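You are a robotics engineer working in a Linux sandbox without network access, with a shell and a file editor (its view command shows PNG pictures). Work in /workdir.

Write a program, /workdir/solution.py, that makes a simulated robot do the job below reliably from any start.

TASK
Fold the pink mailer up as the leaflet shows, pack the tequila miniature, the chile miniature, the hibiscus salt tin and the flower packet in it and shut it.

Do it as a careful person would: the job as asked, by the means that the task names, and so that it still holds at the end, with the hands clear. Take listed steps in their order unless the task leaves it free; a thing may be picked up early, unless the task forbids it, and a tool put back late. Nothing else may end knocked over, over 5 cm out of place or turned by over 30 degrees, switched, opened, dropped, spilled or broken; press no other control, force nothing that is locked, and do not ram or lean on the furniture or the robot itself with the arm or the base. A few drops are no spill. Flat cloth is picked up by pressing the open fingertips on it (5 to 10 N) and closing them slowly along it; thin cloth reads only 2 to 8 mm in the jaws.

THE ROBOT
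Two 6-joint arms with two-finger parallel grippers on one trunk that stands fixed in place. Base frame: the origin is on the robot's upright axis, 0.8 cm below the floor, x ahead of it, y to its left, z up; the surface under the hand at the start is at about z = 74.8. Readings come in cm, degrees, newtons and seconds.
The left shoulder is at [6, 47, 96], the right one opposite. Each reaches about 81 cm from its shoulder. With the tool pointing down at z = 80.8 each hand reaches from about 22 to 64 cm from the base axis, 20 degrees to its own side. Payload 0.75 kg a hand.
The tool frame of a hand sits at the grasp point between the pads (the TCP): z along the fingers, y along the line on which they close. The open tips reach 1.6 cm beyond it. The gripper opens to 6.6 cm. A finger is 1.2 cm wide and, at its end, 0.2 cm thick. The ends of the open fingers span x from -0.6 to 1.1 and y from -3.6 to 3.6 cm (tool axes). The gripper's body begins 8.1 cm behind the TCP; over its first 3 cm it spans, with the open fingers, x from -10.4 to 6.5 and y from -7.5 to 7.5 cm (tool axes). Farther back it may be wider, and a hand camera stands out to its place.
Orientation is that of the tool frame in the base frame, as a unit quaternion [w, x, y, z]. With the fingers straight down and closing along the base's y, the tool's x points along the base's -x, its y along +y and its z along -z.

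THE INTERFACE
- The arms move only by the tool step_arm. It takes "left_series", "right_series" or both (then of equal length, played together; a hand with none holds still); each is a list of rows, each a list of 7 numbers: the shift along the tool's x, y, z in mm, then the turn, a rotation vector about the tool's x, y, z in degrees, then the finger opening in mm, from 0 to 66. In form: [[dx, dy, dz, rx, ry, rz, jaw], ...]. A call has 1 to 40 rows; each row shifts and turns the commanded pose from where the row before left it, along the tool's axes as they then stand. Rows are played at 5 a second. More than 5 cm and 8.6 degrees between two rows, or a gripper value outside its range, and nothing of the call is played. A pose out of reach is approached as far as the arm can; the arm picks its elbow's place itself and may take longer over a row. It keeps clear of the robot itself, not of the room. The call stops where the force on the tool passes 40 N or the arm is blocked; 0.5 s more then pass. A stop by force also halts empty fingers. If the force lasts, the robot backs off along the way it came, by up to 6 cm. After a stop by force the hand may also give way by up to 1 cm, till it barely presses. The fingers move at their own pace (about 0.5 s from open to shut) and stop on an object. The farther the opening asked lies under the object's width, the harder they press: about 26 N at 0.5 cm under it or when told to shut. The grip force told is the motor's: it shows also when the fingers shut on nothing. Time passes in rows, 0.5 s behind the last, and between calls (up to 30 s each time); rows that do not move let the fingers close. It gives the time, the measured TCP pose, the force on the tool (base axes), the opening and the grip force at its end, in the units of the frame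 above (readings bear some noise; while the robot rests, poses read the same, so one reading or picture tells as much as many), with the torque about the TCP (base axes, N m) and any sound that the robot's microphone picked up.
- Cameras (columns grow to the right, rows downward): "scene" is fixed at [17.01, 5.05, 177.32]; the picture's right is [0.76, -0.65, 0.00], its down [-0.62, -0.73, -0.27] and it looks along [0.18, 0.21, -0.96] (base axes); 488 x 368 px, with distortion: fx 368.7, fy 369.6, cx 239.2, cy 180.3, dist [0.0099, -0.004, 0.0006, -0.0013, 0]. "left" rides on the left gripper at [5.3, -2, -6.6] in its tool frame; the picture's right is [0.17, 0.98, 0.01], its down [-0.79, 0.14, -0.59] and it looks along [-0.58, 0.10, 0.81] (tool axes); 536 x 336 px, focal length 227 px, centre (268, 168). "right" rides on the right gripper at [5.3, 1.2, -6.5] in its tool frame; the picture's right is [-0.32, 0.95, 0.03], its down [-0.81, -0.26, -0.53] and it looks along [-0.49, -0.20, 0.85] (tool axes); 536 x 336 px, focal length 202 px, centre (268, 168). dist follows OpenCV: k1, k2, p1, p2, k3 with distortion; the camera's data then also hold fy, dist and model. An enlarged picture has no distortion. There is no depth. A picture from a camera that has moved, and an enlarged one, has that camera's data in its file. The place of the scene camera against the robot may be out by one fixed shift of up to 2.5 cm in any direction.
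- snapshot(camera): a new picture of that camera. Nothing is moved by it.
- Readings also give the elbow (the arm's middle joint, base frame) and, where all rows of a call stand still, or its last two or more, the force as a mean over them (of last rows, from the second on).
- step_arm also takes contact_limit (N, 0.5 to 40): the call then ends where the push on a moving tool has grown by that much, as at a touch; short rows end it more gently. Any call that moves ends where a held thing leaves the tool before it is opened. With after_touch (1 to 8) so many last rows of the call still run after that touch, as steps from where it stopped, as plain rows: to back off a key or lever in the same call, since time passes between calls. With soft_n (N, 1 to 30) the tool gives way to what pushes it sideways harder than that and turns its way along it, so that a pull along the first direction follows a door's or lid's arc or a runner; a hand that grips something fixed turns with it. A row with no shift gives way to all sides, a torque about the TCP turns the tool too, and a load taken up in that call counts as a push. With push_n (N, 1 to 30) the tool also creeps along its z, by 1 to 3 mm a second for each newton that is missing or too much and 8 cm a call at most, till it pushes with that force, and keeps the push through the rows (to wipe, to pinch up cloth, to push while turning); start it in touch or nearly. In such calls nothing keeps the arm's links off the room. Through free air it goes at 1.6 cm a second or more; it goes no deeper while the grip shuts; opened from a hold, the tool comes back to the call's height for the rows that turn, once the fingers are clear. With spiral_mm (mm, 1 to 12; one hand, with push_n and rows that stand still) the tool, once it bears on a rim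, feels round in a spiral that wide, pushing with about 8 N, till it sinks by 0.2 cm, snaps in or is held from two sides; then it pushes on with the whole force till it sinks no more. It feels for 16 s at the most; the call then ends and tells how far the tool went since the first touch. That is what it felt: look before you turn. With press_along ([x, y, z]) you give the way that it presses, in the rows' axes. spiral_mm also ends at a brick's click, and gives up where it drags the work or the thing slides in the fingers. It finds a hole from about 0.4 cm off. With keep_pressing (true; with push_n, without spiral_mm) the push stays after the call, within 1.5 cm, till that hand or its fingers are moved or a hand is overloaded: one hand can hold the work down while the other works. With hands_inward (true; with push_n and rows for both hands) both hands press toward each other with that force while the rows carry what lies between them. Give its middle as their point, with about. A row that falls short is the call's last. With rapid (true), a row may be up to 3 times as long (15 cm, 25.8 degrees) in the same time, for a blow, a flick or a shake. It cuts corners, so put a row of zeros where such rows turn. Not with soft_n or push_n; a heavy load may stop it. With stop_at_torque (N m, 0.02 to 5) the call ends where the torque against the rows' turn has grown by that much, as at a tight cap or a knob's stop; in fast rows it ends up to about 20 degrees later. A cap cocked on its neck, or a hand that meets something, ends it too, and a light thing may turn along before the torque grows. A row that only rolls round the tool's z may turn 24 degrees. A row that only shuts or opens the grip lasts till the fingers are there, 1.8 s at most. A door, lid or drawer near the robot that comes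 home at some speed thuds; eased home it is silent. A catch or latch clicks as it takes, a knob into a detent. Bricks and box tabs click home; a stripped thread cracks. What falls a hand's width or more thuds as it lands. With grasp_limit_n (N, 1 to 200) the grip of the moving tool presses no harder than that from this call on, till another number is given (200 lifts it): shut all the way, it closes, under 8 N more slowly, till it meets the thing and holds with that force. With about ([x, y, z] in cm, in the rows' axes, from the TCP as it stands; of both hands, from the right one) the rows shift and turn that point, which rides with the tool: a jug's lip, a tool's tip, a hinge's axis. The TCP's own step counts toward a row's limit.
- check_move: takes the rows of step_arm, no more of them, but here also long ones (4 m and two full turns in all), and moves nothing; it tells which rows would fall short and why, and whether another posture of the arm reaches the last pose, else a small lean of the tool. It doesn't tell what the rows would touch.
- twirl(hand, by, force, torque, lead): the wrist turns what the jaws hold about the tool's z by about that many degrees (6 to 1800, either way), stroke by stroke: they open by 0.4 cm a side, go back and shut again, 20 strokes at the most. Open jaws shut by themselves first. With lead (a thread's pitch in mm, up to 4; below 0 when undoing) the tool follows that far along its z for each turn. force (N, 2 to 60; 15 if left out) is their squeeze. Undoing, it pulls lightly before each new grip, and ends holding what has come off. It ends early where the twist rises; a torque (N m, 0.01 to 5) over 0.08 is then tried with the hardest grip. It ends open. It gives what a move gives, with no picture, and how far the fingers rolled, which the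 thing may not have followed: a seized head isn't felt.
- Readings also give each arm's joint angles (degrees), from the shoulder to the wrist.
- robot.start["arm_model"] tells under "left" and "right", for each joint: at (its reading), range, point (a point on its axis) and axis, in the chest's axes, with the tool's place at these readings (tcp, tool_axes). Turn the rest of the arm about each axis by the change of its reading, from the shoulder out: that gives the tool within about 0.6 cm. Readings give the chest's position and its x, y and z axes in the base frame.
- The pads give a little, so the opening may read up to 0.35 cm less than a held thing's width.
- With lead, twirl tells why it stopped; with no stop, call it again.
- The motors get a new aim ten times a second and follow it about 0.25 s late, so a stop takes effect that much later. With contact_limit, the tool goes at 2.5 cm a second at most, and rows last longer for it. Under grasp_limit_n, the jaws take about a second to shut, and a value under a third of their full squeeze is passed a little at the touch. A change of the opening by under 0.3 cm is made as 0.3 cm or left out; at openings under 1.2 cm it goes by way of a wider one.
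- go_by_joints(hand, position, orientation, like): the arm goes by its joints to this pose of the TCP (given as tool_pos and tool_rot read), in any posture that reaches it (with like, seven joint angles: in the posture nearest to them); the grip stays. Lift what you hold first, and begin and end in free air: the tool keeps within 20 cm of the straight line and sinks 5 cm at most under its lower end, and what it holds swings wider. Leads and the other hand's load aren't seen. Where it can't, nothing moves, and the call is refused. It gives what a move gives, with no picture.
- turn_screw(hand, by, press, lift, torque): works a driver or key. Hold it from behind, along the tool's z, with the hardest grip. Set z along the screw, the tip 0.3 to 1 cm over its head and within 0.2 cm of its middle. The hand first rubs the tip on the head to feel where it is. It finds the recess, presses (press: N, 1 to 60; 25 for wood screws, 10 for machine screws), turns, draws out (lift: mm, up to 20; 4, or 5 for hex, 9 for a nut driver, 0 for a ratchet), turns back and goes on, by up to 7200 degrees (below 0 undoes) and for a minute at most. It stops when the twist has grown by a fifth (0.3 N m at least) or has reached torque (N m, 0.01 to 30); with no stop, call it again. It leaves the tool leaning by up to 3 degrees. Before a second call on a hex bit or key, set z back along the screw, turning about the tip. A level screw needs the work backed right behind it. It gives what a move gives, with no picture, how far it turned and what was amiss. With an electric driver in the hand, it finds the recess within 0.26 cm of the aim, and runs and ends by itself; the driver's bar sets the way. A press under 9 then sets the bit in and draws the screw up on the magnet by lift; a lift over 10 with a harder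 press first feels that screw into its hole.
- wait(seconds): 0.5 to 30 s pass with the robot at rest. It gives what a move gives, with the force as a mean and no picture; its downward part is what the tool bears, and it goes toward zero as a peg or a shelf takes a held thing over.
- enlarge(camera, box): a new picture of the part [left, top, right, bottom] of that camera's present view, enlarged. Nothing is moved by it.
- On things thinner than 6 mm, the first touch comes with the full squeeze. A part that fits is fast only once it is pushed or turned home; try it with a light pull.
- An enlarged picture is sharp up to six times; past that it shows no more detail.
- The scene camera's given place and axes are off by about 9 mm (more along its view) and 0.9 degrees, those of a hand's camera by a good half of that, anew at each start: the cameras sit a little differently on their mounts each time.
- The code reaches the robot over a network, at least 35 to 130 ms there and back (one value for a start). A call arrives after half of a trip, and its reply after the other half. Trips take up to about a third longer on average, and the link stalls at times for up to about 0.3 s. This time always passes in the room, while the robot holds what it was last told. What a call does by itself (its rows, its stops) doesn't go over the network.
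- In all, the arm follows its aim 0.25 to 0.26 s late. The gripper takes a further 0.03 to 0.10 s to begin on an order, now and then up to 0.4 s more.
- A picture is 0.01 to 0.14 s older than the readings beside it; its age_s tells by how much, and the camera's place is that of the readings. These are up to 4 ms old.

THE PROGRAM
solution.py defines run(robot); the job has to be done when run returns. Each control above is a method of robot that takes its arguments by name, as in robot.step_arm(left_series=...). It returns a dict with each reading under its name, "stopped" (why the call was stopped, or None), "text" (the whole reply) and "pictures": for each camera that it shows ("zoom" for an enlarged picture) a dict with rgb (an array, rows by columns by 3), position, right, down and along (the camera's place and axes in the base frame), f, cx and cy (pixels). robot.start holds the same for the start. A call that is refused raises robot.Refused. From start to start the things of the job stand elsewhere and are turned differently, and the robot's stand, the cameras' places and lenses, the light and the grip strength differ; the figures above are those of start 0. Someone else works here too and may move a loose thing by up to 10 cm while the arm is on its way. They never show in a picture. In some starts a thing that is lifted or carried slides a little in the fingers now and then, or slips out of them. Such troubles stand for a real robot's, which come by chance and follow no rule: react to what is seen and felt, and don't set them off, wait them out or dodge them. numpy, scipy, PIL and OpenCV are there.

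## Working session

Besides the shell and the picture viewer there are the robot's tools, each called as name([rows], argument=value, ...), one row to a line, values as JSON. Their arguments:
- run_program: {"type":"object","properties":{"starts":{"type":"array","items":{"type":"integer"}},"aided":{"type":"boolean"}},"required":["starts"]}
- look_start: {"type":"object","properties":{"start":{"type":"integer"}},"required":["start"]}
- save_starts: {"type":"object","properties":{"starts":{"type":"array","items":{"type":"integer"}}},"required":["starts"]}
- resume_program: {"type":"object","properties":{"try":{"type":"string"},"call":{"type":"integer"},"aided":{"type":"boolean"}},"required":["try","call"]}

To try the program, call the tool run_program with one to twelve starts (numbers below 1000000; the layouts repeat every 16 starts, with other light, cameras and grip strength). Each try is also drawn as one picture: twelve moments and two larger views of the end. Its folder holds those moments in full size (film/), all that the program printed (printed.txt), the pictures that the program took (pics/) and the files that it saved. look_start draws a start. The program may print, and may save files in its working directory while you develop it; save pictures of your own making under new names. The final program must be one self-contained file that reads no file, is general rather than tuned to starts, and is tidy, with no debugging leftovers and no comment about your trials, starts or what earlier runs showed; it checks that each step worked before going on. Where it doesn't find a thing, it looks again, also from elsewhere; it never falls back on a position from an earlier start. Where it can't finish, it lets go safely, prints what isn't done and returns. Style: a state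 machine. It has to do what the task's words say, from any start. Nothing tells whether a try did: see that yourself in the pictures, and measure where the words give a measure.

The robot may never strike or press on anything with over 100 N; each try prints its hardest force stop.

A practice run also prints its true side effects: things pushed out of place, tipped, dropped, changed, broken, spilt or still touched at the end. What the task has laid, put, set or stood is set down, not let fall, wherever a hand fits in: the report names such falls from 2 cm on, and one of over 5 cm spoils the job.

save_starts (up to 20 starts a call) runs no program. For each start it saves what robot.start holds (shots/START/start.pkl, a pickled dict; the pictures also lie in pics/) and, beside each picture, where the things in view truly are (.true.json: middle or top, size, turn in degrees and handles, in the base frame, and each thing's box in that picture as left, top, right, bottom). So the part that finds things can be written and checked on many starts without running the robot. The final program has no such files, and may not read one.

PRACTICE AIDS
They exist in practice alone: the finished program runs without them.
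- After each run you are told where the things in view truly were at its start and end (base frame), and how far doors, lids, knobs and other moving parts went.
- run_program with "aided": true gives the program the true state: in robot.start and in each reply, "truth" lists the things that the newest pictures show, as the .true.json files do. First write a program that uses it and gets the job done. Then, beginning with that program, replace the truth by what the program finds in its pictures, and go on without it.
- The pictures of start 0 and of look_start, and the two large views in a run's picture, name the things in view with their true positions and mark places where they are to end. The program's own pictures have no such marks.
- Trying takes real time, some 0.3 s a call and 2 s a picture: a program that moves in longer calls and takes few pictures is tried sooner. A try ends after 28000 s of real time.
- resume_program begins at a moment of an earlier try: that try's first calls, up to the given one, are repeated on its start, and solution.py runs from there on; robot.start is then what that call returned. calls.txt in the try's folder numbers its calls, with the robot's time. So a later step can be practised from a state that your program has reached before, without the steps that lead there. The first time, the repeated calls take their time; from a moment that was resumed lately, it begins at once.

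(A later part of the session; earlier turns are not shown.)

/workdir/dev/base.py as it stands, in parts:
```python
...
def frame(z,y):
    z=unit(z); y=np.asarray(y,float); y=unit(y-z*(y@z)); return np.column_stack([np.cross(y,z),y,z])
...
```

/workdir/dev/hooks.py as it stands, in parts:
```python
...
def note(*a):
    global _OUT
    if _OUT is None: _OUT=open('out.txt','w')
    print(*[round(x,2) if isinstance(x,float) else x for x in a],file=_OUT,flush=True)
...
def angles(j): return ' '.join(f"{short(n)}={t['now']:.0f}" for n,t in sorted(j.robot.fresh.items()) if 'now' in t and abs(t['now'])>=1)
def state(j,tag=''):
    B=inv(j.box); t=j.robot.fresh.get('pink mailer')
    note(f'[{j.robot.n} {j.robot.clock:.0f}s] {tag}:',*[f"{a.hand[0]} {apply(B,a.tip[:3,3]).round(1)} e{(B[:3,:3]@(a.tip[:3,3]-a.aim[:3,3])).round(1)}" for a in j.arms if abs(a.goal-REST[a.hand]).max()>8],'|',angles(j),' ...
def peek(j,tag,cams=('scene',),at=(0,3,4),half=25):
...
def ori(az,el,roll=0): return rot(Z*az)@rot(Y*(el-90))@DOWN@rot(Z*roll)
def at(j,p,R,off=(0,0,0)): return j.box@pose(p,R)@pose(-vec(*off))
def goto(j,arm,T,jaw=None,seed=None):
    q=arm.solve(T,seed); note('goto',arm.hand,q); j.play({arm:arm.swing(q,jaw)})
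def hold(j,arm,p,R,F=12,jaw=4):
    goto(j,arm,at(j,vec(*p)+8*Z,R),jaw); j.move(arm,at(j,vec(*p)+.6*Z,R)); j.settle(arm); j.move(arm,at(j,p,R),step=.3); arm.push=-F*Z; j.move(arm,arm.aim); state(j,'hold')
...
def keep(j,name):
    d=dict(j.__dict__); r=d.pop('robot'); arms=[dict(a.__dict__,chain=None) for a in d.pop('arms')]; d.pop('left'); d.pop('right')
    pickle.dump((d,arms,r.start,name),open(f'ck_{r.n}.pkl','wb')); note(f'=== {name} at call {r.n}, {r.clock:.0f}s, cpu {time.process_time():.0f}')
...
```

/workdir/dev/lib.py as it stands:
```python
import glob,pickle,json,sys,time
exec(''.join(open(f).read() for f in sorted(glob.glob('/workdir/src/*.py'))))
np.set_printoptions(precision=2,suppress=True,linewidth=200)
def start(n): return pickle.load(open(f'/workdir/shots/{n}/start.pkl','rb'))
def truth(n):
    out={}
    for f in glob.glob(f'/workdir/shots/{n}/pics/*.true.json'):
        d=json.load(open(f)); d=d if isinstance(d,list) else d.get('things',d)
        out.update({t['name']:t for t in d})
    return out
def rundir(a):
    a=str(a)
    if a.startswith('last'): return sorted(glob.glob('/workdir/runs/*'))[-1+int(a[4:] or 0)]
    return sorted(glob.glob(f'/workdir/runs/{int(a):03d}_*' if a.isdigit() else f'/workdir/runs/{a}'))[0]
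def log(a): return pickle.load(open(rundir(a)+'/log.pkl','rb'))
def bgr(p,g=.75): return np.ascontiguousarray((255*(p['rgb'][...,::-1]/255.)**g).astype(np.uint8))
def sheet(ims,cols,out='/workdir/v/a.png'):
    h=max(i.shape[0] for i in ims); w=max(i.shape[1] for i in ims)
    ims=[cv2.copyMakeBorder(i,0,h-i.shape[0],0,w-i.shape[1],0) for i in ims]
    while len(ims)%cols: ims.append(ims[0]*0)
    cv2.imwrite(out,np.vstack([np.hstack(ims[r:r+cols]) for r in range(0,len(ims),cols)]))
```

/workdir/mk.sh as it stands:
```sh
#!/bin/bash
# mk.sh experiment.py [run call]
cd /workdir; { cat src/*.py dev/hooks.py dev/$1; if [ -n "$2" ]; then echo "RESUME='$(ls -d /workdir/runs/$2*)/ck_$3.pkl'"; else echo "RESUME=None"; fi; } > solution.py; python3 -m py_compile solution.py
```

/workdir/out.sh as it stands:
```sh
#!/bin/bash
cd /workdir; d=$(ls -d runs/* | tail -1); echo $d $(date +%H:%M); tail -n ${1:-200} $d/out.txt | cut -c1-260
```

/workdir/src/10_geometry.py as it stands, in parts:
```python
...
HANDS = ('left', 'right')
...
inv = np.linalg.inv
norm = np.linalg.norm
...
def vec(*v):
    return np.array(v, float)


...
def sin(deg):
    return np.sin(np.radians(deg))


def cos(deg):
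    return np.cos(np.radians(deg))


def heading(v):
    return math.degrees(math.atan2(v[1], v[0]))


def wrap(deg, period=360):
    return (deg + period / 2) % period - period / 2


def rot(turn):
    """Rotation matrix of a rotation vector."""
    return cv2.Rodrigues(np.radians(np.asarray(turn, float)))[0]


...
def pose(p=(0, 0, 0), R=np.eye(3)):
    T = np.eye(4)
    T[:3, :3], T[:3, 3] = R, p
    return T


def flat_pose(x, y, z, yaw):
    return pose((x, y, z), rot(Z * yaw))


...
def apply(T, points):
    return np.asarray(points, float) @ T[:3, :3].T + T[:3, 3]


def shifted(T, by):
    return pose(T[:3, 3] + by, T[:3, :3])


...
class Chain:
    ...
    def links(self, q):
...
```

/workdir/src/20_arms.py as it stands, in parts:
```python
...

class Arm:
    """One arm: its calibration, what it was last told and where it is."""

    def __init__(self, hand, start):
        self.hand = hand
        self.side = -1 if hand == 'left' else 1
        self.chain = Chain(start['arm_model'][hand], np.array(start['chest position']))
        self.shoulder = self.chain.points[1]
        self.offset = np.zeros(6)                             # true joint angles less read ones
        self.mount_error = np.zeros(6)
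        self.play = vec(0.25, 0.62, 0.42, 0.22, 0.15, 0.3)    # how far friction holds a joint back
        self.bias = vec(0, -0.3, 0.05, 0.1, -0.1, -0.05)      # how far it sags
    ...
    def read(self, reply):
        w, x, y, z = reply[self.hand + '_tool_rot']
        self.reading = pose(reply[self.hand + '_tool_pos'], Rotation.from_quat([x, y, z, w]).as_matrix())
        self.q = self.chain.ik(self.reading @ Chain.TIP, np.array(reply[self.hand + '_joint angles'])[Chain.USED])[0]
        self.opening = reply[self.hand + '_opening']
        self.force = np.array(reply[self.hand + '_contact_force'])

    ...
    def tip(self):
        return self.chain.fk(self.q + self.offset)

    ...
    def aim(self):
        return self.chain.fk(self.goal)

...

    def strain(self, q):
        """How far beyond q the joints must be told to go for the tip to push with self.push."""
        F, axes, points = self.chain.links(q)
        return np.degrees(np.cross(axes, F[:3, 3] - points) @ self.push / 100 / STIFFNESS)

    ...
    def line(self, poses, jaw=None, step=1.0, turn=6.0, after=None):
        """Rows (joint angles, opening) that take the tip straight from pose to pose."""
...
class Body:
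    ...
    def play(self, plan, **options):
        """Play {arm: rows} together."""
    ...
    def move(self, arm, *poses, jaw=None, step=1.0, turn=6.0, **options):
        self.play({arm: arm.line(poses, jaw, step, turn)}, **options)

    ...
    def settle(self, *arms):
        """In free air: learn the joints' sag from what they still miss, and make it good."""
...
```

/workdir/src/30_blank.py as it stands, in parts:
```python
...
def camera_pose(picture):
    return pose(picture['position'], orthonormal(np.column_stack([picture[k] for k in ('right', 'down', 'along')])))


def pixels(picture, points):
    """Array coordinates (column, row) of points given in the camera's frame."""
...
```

View /workdir/v/a.png

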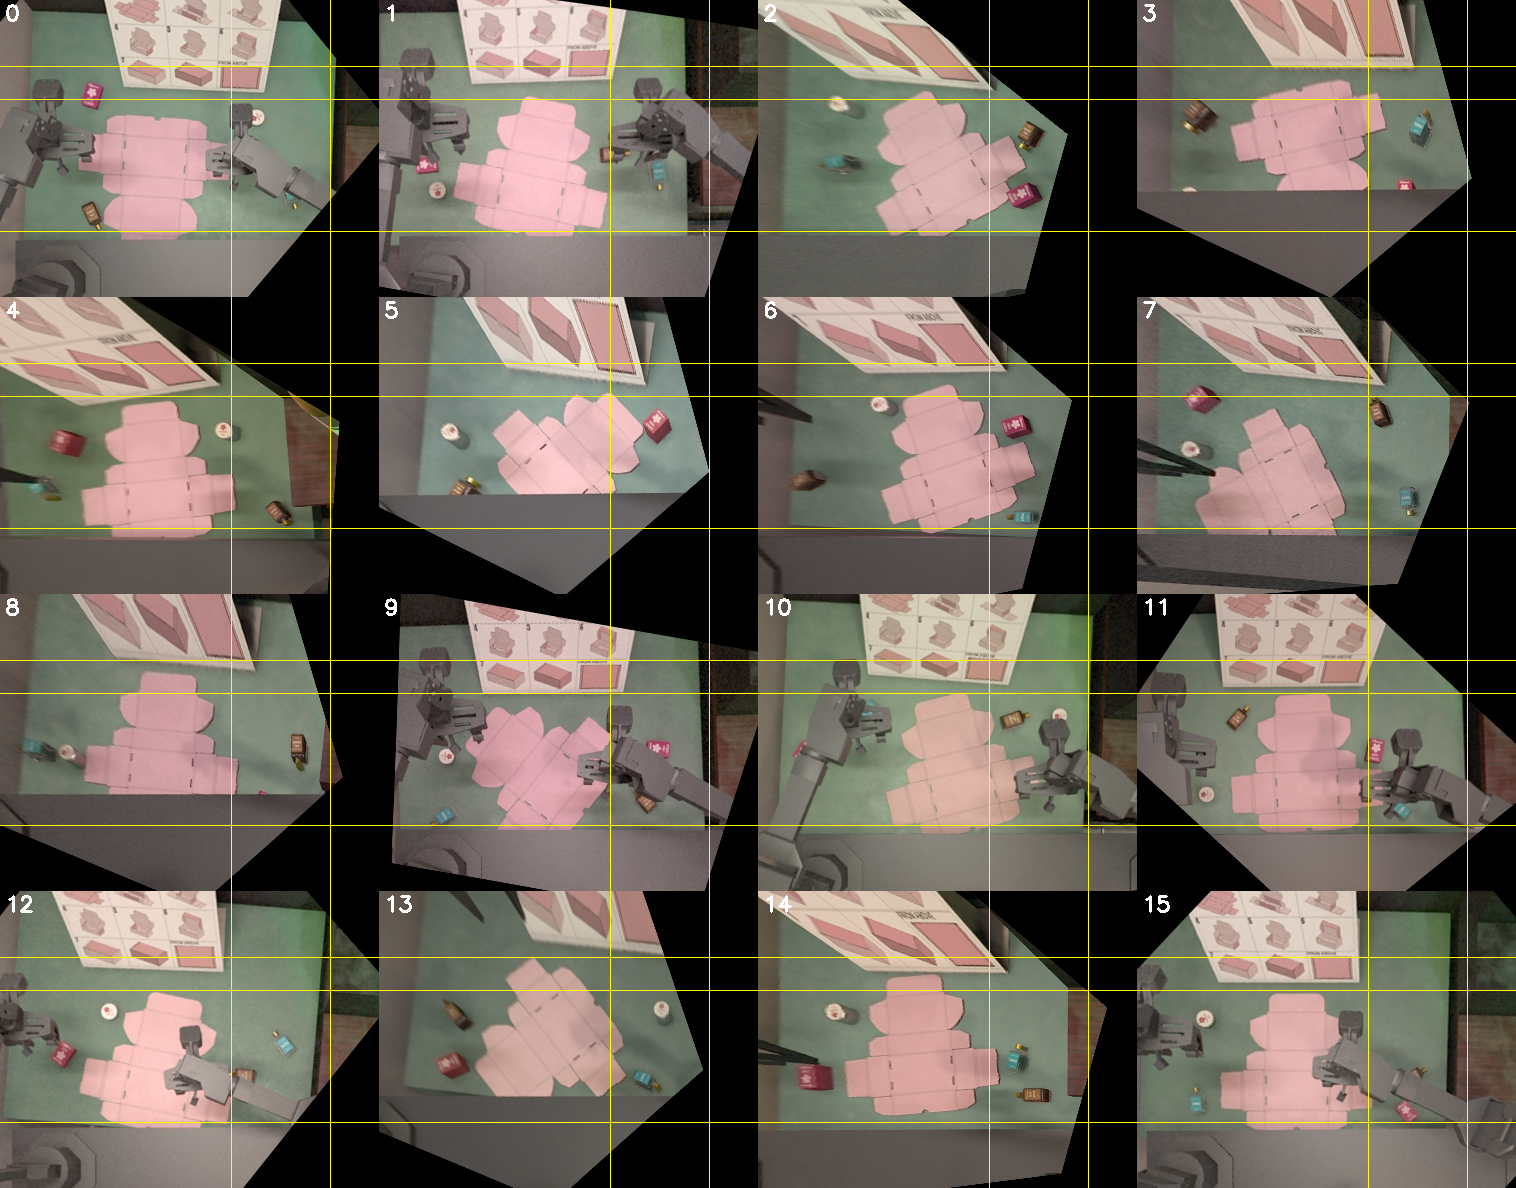

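```bash
cd /workdir && cat > dev/x6.py <<'EOF'
def experiment(j,name):
    L,A=j.arms
    B=j.box[:3,:3]
    hold(j,L,(-9,3,0),ori(20,72,150),F=18,jaw=6)
    x=6
    def P(y,z,el=82,jaw=6.6): return at(j,(x,y,z),ori(90,el,90),(0,-jaw/2-.2,0))
    goto(j,A,P(-12.3,8),6.6); j.move(A,P(-12.3,.3)); j.settle(A); j.move(A,P(-12.28,-.3),step=.2)
    A.push=B@vec(0,6,-3); j.move(A,P(-12.08,-.3),P(-12.08,-.3)); peek(j,'edge',['right'])
    A.push=B@vec(0,6,0); j.move(A,P(-11.9,1.2),step=.6); state(j,'up')
    A.push=0*Z; j.move(A,P(-11,2.6),P(-9.5,3.4),P(-6.5,4.2),step=.6); peek(j,'80',['scene','right']); note(A.force@B)
    assert j.robot.fresh['front wall']['now']>50
    arc=lambda a,b,jaw=0:[P(-5.9-5*cos(t)-.15*sin(t),5*sin(t)-.15-.15*cos(t),70,jaw) for t in np.linspace(a,b,10)]
    j.play({A:[(A.line([P(-6.5,4.2,82-12*t,6.6*(1-t))])[-1][0],6.6*(1-t)) for t in np.linspace(0,.3,3)]})
    keep(j,'up')
    for top,wait in ((150,0),(165,0),(178,0),(178,0),(178,5),(178,30)):
        j.move(A,*arc(80,top,4.6),step=.7); state(j,f'at {top}'); note(A.force@B)
        if top>170: A.push=-8*Z; j.move(A,A.aim); state(j,'pressed'); note(A.force@B); A.push=0*Z
        if wait: j.robot.wait(seconds=wait)
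        j.move(A,*arc(top,55,4.6),step=1); peek(j,'free',['right'])
    j.robot.wait(seconds=30); state(j,'later'); keep(j,'front')
    j.move(A,shifted(A.aim,8*Z))
    for d in (vec(0,4,0),vec(-3,0,0)):
        j.move(L,shifted(L.aim,d),step=.5); peek(j,f'drag {d}'); note(L.tip[:3,3],L.force)
    j.move(L,pose(L.aim[:3,3],rot(Z*15)@L.aim[:3,:3]),turn=3); peek(j,'turn')
EOF
./mk.sh x6.py 007 40
```

```text
(no output)
```

resume_program(try="007_start6", call=40, aided=true)

```text
start 6: the program ran to its end; ended at 108 s after 18 calls; force stops 0; side effects: kit box left side is still touched; picture: runs/018_start6/film.png
truly, at the start (base frame, cm): pink mailer middle [33.6, 8.9, 74.7], turned -71.0 degrees; tequila miniature middle [23.4, -11.4, 75.5], turned 0.0 degrees; pink mailer inside top [34.0, 9.0, 74.9], turned -71.0 degrees; chile miniature middle [33.5, 52.6, 75.5], turned 29.0 degrees; hibiscus salt tin middle [56.0, 29.7, 75.4], turned 24.0 degrees; flower packet middle [50.0, -9.4, 75.5], turned -162.0 degrees; pink mailer right outer wall middle [37.9, -3.3, 74.7], turned to -0.0 degrees (shut 90.0, open 0.0); pink mailer right wall top middle [39.0, -6.5, 74.7], turned to 0.0 degrees (shut 90.0, open 0.0); pink mailer right front ear middle [29.3, -5.5, 74.7], turned to -0.0 degrees (shut 90.0, open 0.0); pink mailer right inner wall middle [40.1, -9.7, 74.7], turned to 0.0 degrees (shut 90.0, open 0.0); pink mailer right back ear middle [45.9, 0.3, 74.7], turned to 0.0 degrees (shut 90.0, open 0.0); pink mailer front wall middle [25.2, 5.9, 74.7], turned to 0.0 degrees (shut 90.0, open 0.0); pink mailer back wall middle [42.1, 11.8, 74.7], turned to -0.0 degrees (shut 90.0, open 0.0); pink mailer right lid wing middle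 [54.1, 4.4, 74.7], turned to 0.0 degrees (shut 90.0, open 0.0); pink mailer left inner wall middle [27.1, 27.4, 74.7], turned to 0.0 degrees (shut 90.0, open 0.0); pink mailer left back ear middle [37.9, 23.2, 74.7], turned to 0.0 degrees (shut 90.0, open 0.0)
truly, at the end (base frame, cm): pink mailer middle [33.7, 8.7, 74.7], turned -71.0 degrees; tequila miniature middle [23.4, -11.4, 75.5], turned 0.0 degrees; pink mailer inside top [34.0, 8.9, 74.9], turned -71.0 degrees; chile miniature middle [33.5, 52.6, 75.5], turned 29.0 degrees; hibiscus salt tin middle [56.0, 29.7, 75.4], turned 24.0 degrees; flower packet middle [50.0, -9.4, 75.5], turned -162.0 degrees; pink mailer left outer wall middle [29.4, 20.9, 74.7], turned to -0.0 degrees (shut 90.0, open 0.0); pink mailer left back ear middle [38.0, 23.1, 74.7], turned to 0.0 degrees (shut 90.0, open 0.0); pink mailer left wall top middle [28.3, 24.1, 74.7], turned to 0.1 degrees (shut 90.0, open 0.0); pink mailer right outer wall middle [37.9, -3.4, 74.7], turned to -0.0 degrees (shut 90.0, open 0.0); pink mailer front wall middle [25.2, 5.8, 74.7], turned to -0.0 degrees (shut 90.0, open 0.0); pink mailer right front ear middle [29.3, -5.6, 74.7], turned to 0.0 degrees (shut 90.0, open 0.0); pink mailer left inner wall middle [27.2, 27.2, 74.7], turned to 0.0 degrees (shut 90.0, open 0.0); pink mailer back wall middle [42.1, 11.7, 74.7], turned to 0.0 degrees (shut 90.0, open 0.0); pink mailer left front ear middle [21.3, 17.3, 74.7], turned to 0.0 degrees (shut 90.0, open 0.0); pink mailer right wall top middle [39.0, -6.6, 74.7], turned to -0.0 degrees (shut 90.0, open 0.0)
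truly, parts that move: pink mailer right outer wall turns from 90 (shut) to 0 (open) degrees: -0 at the start, -0 to -0 on the way, -0 at the end; pink mailer right wall top turns from 90 (shut) to 0 (open) degrees: 0 at the start, 0 to 0 on the way, -0 at the end; pink mailer right front ear turns from 90 (shut) to 0 (open) degrees: -0 at the start, -0 to -0 on the way, 0 at the end; pink mailer right inner wall turns from 90 (shut) to 0 (open) degrees: 0 at the start, 0 to 0 on the way, 0 at the end; pink mailer right back ear turns from 90 (shut) to 0 (open) degrees: 0 at the start, 0 to 0 on the way, 0 at the end; pink mailer front wall turns from 90 (shut) to 0 (open) degrees: 0 at the start, 0 to 0 on the way, -0 at the end; pink mailer back wall turns from 90 (shut) to 0 (open) degrees: -0 at the start, -0 to -0 on the way, 0 at the end; pink mailer right lid wing turns from 90 (shut) to 0 (open) degrees: 0 at the start, 0 to 0 on the way, 0 at the end
```

```bash
cd /workdir && ./out.sh
```

```text
runs/018_start6 01:59
resumed surveyed [(array([ 34.17,  42.88, 106.77]), [34.17, 42.87, 106.78]), (array([ 24.28, -23.47, 109.51]), [24.29, -23.46, 109.53])]
goto left [  45.66   10.23  124.46    3.3    27.37 -157.72]
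[47 92s] hold: l [-8.9  3.1  0.5] e[0.1 0.1 0.5] |  | [33.6, 8.7, 74.7] -71.0 0
goto right [ 68.45  35.53  78.45  -6.88  60.9  142.12]
[54 103s] edge: l [-8.9  3.1  0.5] e[0.1 0.1 0.5] r [ 5.9 -8.2  0.6] e[-0.1  0.4  0.4] |  | [33.7, 8.7, 74.7] -71.0 0
[55 104s] up: l [-8.9  3.1  0.5] e[0.1 0.1 0.5] r [ 6.2 -7.6  2. ] e[0.2 0.9 0.3] |  | [33.7, 8.7, 74.7] -71.0 0
[58 107s] 80: l [-8.9  3.1  0.5] e[0.1 0.1 0.5] r [ 5.9 -3.1  4.7] e[-0.1 -0.1  0. ] |  | [33.7, 8.7, 74.7] -71.0 0
[ 8.48 -7.54  0.5 ]
Traceback (most recent call last):
  File "solution.py", line 544, in run
    robot.job=j; experiment(j,name)
                 ~~~~~~~~~~^^^^^^^^
  File "solution.py", line 559, in experiment
    assert j.robot.fresh['front wall']['now']>50
           ^^^^^^^^^^^^^^^^^^^^^^^^^^^^^^^^^^^^^
AssertionError
```

```bash
cd /workdir/dev && cat > t2.py <<'EOF'
from lib import *
L=log(14); print([(i,e['tag'],e['cam'],e['pic']['rgb'].shape) for i,e in enumerate(L)][:8])
a=bgr(L[7]['pic'],1); b=bgr(L[2]['pic'],1); c=bgr(log(18)[-1]['pic'],1)
sheet([a,cv2.resize(b,None,fx=1.5,fy=1.5,interpolation=cv2.INTER_CUBIC)],2)
print({k:v for k,v in L[7]['pic'].items() if k!='rgb'})
EOF
python3 t2.py
```

```text
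[(0, 's #87', 'right', (336, 536, 3)), (1, 'in #90', 'scene', (372, 488, 3)), (2, 'in #91', 'right', (336, 536, 3)), (3, 'at 60 #93', 'scene', (372, 488, 3)), (4, 'back to 30 #95', 'scene', (372, 488, 3)), (5, 'at 75 #98', 'scene', (372, 488, 3)), (6, 'back to 30 #100', 'scene', (372, 488, 3)), (7, 'at 90 #103', 'scene', (372, 488, 3))]
{'position': array([ 18.61, -58.55, 116.26]), 'right': array([ 0.96, -0.26,  0.  ]), 'down': array([-0.11, -0.39, -0.92]), 'along': array([ 0.24,  0.88, -0.4 ]), 'f': 776.0, 'cx': 250.9, 'cy': 127.0, 'age_s': 0.091}
```

View /workdir/v/a.png

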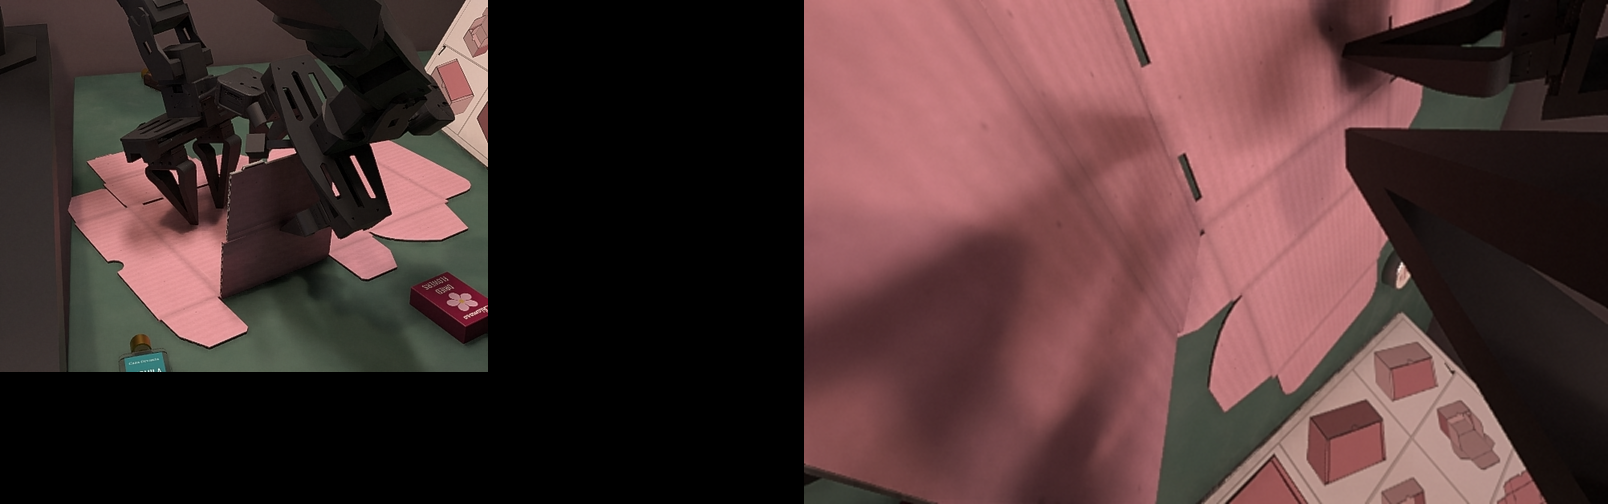

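```bash
cd /workdir && cat >> dev/hooks.py <<'EOF'
PIV={'front wall':(0,-5.9),'back wall':(0,5.9),'left outer wall':(-9.87,0),'right outer wall':(9.87,0)}
FLAT={'left wall top':(-15.93,0),'right wall top':(15.93,0),'left inner wall':(-16.62,0),'right inner wall':(16.62,0)}
def true_box(T):
    m=T['pink mailer']; P=[((0,0),m['centre'])]+[(p,T[n]['pivot']) for n,p in PIV.items() if n in T]
    P+=[(p,T[n]['pivot']) for n,p in FLAT.items() if n in T and T[n]['pivot'][2]<m['centre'][2]+.6]
    ax=[(n,heading(T[n]['axis'])) for n in T if 'axis' in T[n] and (n in PIV or n in FLAT or n in('lid','tuck flap'))]
    def f(x):
        B=flat_pose(x[0],x[1],0,x[2])
        return np.r_[np.concatenate([(apply(B,(*a,0))-b)[:2] for a,b in P])/.03,(x[2]-m['yaw'])/.3,[wrap(x[2]-h,90)/.3 for n,h in ax[:1]]]
    x=least_squares(f,[*m['centre'][:2],m['yaw']]).x
    return flat_pose(x[0],x[1],0,x[2])
def see_truth(j,tag='see',cams=('scene',)):
    peek(j,tag,cams); T=true_box(j.robot.fresh)
    if not hasattr(j,'bridge'): j.bridge=j.box@inv(T)
    j.box=j.bridge@T
EOF
python3 - <<'EOF'
import re
s=open('/workdir/dev/x6.py').read()
s=s.replace("    hold(j,L,(-9,3,0),ori(20,72,150),F=18,jaw=6)\n","    see_truth(j); hold(j,L,(-9,3,0),ori(20,72,170),F=18,jaw=6); see_truth(j)\n").replace('-12.3,','-12.45,').replace('-12.28','-12.45').replace('vec(0,6,-3)','vec(0,6,-1.5)')
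open('/workdir/dev/x6.py','w').write(s)
EOF
./mk.sh x6.py 007 40
```

```text
(no output)
```

resume_program(try="007_start6", call=40, aided=true)

```text
start 6: the program ran to its end; ended at 80 s after 1 calls; force stops 0; side effects: none; picture: runs/019_start6/film.png
truly, at the start (base frame, cm): pink mailer middle [33.6, 8.9, 74.7], turned -71.0 degrees; tequila miniature middle [23.4, -11.4, 75.5], turned 0.0 degrees; pink mailer inside top [34.0, 9.0, 74.9], turned -71.0 degrees; chile miniature middle [33.5, 52.6, 75.5], turned 29.0 degrees; hibiscus salt tin middle [56.0, 29.7, 75.4], turned 24.0 degrees; flower packet middle [50.0, -9.4, 75.5], turned -162.0 degrees; pink mailer right outer wall middle [37.9, -3.3, 74.7], turned to -0.0 degrees (shut 90.0, open 0.0); pink mailer right wall top middle [39.0, -6.5, 74.7], turned to 0.0 degrees (shut 90.0, open 0.0); pink mailer right front ear middle [29.3, -5.5, 74.7], turned to -0.0 degrees (shut 90.0, open 0.0); pink mailer right inner wall middle [40.1, -9.7, 74.7], turned to 0.0 degrees (shut 90.0, open 0.0); pink mailer right back ear middle [45.9, 0.3, 74.7], turned to 0.0 degrees (shut 90.0, open 0.0); pink mailer front wall middle [25.2, 5.9, 74.7], turned to 0.0 degrees (shut 90.0, open 0.0); pink mailer back wall middle [42.1, 11.8, 74.7], turned to -0.0 degrees (shut 90.0, open 0.0); pink mailer right lid wing middle [54.1, 4.4, 74.7], turned to 0.0 degrees (shut 90.0, open 0.0); pink mailer left inner wall middle [27.1, 27.4, 74.7], turned to 0.0 degrees (shut 90.0, open 0.0); pink mailer left back ear middle [37.9, 23.2, 74.7], turned to 0.0 degrees (shut 90.0, open 0.0)
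truly, at the end (base frame, cm): pink mailer middle [33.6, 8.9, 74.7], turned -71.0 degrees; tequila miniature middle [23.4, -11.4, 75.5], turned 0.0 degrees; pink mailer inside top [34.0, 9.0, 74.9], turned -71.0 degrees; chile miniature middle [33.5, 52.6, 75.5], turned 29.0 degrees; hibiscus salt tin middle [56.0, 29.7, 75.4], turned 24.0 degrees; flower packet middle [50.0, -9.4, 75.5], turned -162.0 degrees; pink mailer left inner wall middle [27.1, 27.4, 74.7], turned to 0.0 degrees (shut 90.0, open 0.0); pink mailer left wall top middle [28.2, 24.2, 74.7], turned to 0.0 degrees (shut 90.0, open 0.0); pink mailer left back ear middle [37.9, 23.2, 74.7], turned to 0.0 degrees (shut 90.0, open 0.0); pink mailer left lid wing middle [46.8, 25.1, 74.7], turned to 0.0 degrees (shut 90.0, open 0.0); pink mailer left outer wall middle [29.3, 21.0, 74.7], turned to -0.0 degrees (shut 90.0, open 0.0); pink mailer right front ear middle [29.3, -5.5, 74.7], turned to -0.0 degrees (shut 90.0, open 0.0); pink mailer right inner wall middle [40.1, -9.7, 74.7], turned to 0.0 degrees (shut 90.0, open 0.0); pink mailer right wall top middle [39.0, -6.5, 74.7], turned to 0.0 degrees (shut 90.0, open 0.0); pink mailer right outer wall middle [37.9, -3.3, 74.7], turned to -0.0 degrees (shut 90.0, open 0.0); pink mailer left front ear middle [21.3, 17.4, 74.7], turned to -0.0 degrees (shut 90.0, open 0.0)
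truly, parts that move: pink mailer right outer wall turns from 90 (shut) to 0 (open) degrees: -0 at the start, -0 to -0 on the way, -0 at the end; pink mailer right wall top turns from 90 (shut) to 0 (open) degrees: 0 at the start, 0 to 0 on the way, 0 at the end; pink mailer right front ear turns from 90 (shut) to 0 (open) degrees: -0 at the start, -0 to -0 on the way, -0 at the end; pink mailer right inner wall turns from 90 (shut) to 0 (open) degrees: 0 at the start, 0 to 0 on the way, 0 at the end; pink mailer right back ear turns from 90 (shut) to 0 (open) degrees: 0 at the start, 0 to 0 on the way, 0 at the end; pink mailer front wall turns from 90 (shut) to 0 (open) degrees: 0 at the start, 0 to 0 on the way, 0 at the end; pink mailer back wall turns from 90 (shut) to 0 (open) degrees: -0 at the start, -0 to -0 on the way, -0 at the end; pink mailer right lid wing turns from 90 (shut) to 0 (open) degrees: 0 at the start, 0 to 0 on the way, 0 at the end
```

```bash
cd /workdir && ./out.sh
```

```text
runs/019_start6 02:01
resumed surveyed [(array([ 34.17,  42.88, 106.77]), [34.17, 42.87, 106.78]), (array([ 24.28, -23.47, 109.51]), [24.29, -23.46, 109.53])]
[41 79s] see: |  | [33.6, 8.9, 74.7] -71.0 0
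goto left None
Traceback (most recent call last):
  File "solution.py", line 544, in run
    robot.job=j; experiment(j,name)
                 ~~~~~~~~~~^^^^^^^^
  File "solution.py", line 567, in experiment
    see_truth(j); hold(j,L,(-9,3,0),ori(20,72,170),F=18,jaw=6); see_truth(j)
                  ~~~~^^^^^^^^^^^^^^^^^^^^^^^^^^^^^^^^^^^^^^^^
  File "solution.py", line 528, in hold
    goto(j,arm,at(j,vec(*p)+8*Z,R),jaw); j.move(arm,at(j,vec(*p)+.6*Z,R)); j.settle(arm); j.move(arm,at(j,p,R),step=.3); arm.push=-F*Z; j.move(arm,arm.aim); state(j,'hold')
    ~~~~^^^^^^^^^^^^^^^^^^^^^^^^^^^^^^^
  File "solution.py", line 526, in goto
    q=arm.solve(T,seed); note('goto',arm.hand,q); j.play({arm:arm.swing(q,jaw)})
                                                              ~~~~~~~~~^^^^^^^
  File "solution.py", line 209, in swing
    marks = [self.chain.fk(q0 + (q - q0) * t) for t in np.linspace(0, 1, 9)]
                                 ~~^~~~
TypeError: unsupported operand type(s) for -: 'NoneType' and 'float'
```

```bash
cd /workdir && cat > src/25_mailer.py <<'EOF'


# ---------------------------------------------------------------- the mailer
# Mailer frame: origin on the middle of the floor's upper face, x to the right wall, y to the lid, z up.

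CARD = 0.3


class Panel:
    """A flat part of the blank, creased to its parent at `crease` cm along `way` from the floor's middle."""

    def __init__(self, parent, way, crease, corners):
        self.parent, self.way = parent, way
        self.pivot, self.axis = crease * way - CARD / 2 * Z, np.cross(way, Z)
        self.corners = np.array(corners, float)
        if cv2.contourArea(self.corners.astype(np.float32), oriented=True) < 0:
            self.corners = self.corners[::-1]
        hull = cv2.convexHull(self.corners.astype(np.float32))[:, 0].astype(float)
        sides = np.roll(hull, -1, 0) - hull
        self.normals = sides[:, ::-1] * [1, -1] / norm(sides, axis=1)[:, None]
        self.limits = (self.normals * hull).sum(1)

    def fold(self, angle):
        R = rot(self.axis * angle)
        return pose(self.pivot - R @ self.pivot, R)

    def beside(self, points):
        """How far outside the panel's outline points lie; below 0 inside it."""
        return (points[..., :2] @ self.normals.T - self.limits).max(-1)


def cut_blank():
    def across(half):
        return half + [(-x, y) for x, y in half[::-1] if x]

    def along(half):
        return half + [(x, -y) for x, y in half[::-1]]

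    panels = {
        'floor': Panel(None, X, 0, across([(9.87, -5.9), (9.87, 5.9)])),
        'front wall': Panel('floor', -Y, 5.9, across([(0, -10.97), (0.55, -11.12), (0.97, -11.55), (1.12, -12.08), (9.6, -12.08), (9.6, -5.9)])),
        'back wall': Panel('floor', Y, 5.9, across([(9.6, 5.9), (9.6, 12.1)])),
        'lid': Panel('back wall', Y, 11.98, across([(8.8, 11.98), (8.8, 23.55)])),
        'tuck flap': Panel('lid', Y, 23.46, across([(8.33, 23.46), (8.33, 27), (8.15, 27.9), (7.6, 28.6), (7.1, 28.95), (6.2, 29.2)]))}
    ear = np.array([(9.5, 6.3), (14.72, 6.3), (15.1, 6.7), (15.1, 10.3), (12.58, 11.72), (9.5, 11.9)])
    wing = [(8.7, 12.43), (9.65, 12.58), (10.3, 12.87), (11.38, 13.63), (12.3, 14.62), (13.22, 15.92), (14.02, 17.27), (14.02, 21.15), (8.7, 23.1)]
    inner = along([(22.7, 1.95), (23, 2.2), (23, 4.08), (22.7, 4.32), (22.7, 5.37), (16.62, 5.66)])
    for hand, side in zip(HANDS, (-1, 1)):
        for name, parent, crease, corners in (
                ('front ear', 'front wall', 9.5, ear * [1, -1]), ('back ear', 'back wall', 9.5, ear), ('lid wing', 'lid', 8.7, wing),
                ('outer wall', 'floor', 9.87, along([(16.05, 6.1), (9.87, 6.1)])),
                ('wall top', hand + ' outer wall', 15.93, along([(16.7, 5.67), (15.93, 5.67)])),
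                ('inner wall', hand + ' wall top', 16.62, inner)):
            panels[hand + ' ' + name] = Panel(parent, side * X, crease, np.array(corners) * [side, 1])
    return panels


PANELS = cut_blank()


class Mailer:
    """Where the mailer lies and how far each crease is bent."""

    def __init__(self, place, angles=None):
        self.place = place
        self.angles = {**dict.fromkeys(PANELS, 0.0), **(angles or {})}
        self.frames = {None: place}
        for name, panel in PANELS.items():
            self.frames[name] = self.frames[panel.parent] @ panel.fold(self.angles[name])
        del self.frames[None]
        self.inverses = inv(np.array(list(self.frames.values())))

    def moved(self, place):
        return Mailer(place, self.angles)

    def bent(self, angles):
        return Mailer(self.place, {**self.angles, **angles})

    def local(self, points):
        """The points in each panel's own flat frame."""
        return points @ self.inverses[:, :3, :3].transpose(0, 2, 1) + self.inverses[:, None, :3, 3]

    def distances(self, points):
        """From each panel to each point."""
        local = self.local(points)
        beside = np.array([panel.beside(p) for panel, p in zip(PANELS.values(), local)])
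        return np.hypot(np.maximum(beside, 0), np.maximum(abs(local[..., 2] + CARD / 2) - CARD / 2, 0))
EOF
sed -i '/^CARD = 0.3$/d; /^# Mailer frame: origin/d' src/30_blank.py
python3 - <<'EOF'
s=open('/workdir/src/20_arms.py').read()
s=s.replace('''

class Arm:
''','''
# Balls (x, y, z, radius) that fill a finger and the rest of a hand, from the point between the fingertips.
FINGER = np.array([(side * x, y, z, r) for side in (-1, 1) for x, y, z, r in (
    (0.3, 0.2, -0.3, 0.3), (0.5, 0.4, -1.2, 0.5), (0.75, 0.7, -2.5, 0.7), (1.1, 1.1, -4.1, 0.9), (1.5, 1.4, -6, 1.1), (1.8, 1.3, -8, 1.3))])
PALM = np.array([(x, y, -11.2, 1.7) for x in (-1.9, 1.6) for y in (-6, -3, 0, 3, 6)]
                + [(-5, 0, -13, 2), (-8.2, 0, -11.7, 2.7), (0, 0, -15, 3.6), (0, 0, -18.5, 3.2)])
LENS = np.array([(0, 0, -0.5, 1.4), (-0.5, 0, -3, 1.8)])


class Arm:
''')
s=s.replace('''    def strain(self, q):''','''    def balls(self, q, jaw):
        """Centres and radii of balls that fill the fingers, the hand and the arm."""
        F, _, joints = self.chain.links(q)
        finger = FINGER + [0, jaw / 2, 0, 0]
        hand = np.vstack([finger, finger * [1, -1, 1, 1], PALM, LENS + [*self.mount[:3, 3], 0]])
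        limbs = np.vstack([np.linspace(joints[4], joints[2], 8), np.linspace(joints[2], joints[1], 7)[1:5]])
        return np.vstack([apply(F, hand[:, :3]), limbs]), np.r_[hand[:, 3], np.full(len(limbs), 3.4)]

    def strain(self, q):''')
open('/workdir/src/20_arms.py','w').write(s)
EOF
cd dev && cat > t3.py <<'EOF'
from lib import *
d,arms,st,_=pickle.load(open(rundir(7)+'/ck_40.pkl','rb'))
A={h:Arm(h,st) for h in HANDS}
print(A['left'].chain.points,A['left'].chain.low,A['left'].chain.high,A['right'].chain.axes)
ims=[]
for e in (log(14)[7],log(16)[3],log(13)[2],log(15)[1]):
    p=e['pic']; C=e['fix']@camera_pose(p); im=cv2.resize(bgr(p,.5),None,fx=1.6,fy=1.6)
    for h,a in A.items():
        c,r=a.balls(e['arms'][h]['q'],e['arms'][h]['opening']); c=apply(inv(C),c); u=(pixels(p,c)+.5)*1.6
        for ui,ri,ci in zip(u,r,c): cv2.circle(im,tuple(int(v) for v in ui),int(1.6*ri*p['f']/ci[2]),(0,255,255),1)
    ims.append(im)
sheet(ims,2)
EOF
python3 t3.py
```

```text
[[  6.01  47.    91.21]
 [  6.01  47.    96.01]
 [  8.14  46.41 126.52]
 [ 27.39  41.05 125.75]
 [ 37.02  38.37 125.37]
 [ 36.8   38.44 114.9 ]] [-172. -101.    5. -172. -102. -172.] [172.  67. 175. 172. 123. 172.] [[ 0.    0.    1.  ]
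 [-0.82  0.57  0.  ]
 [-0.82  0.57  0.  ]
 [ 0.57  0.82  0.05]
 [-0.82  0.57  0.  ]
 [-0.01 -0.02 -1.  ]]
```

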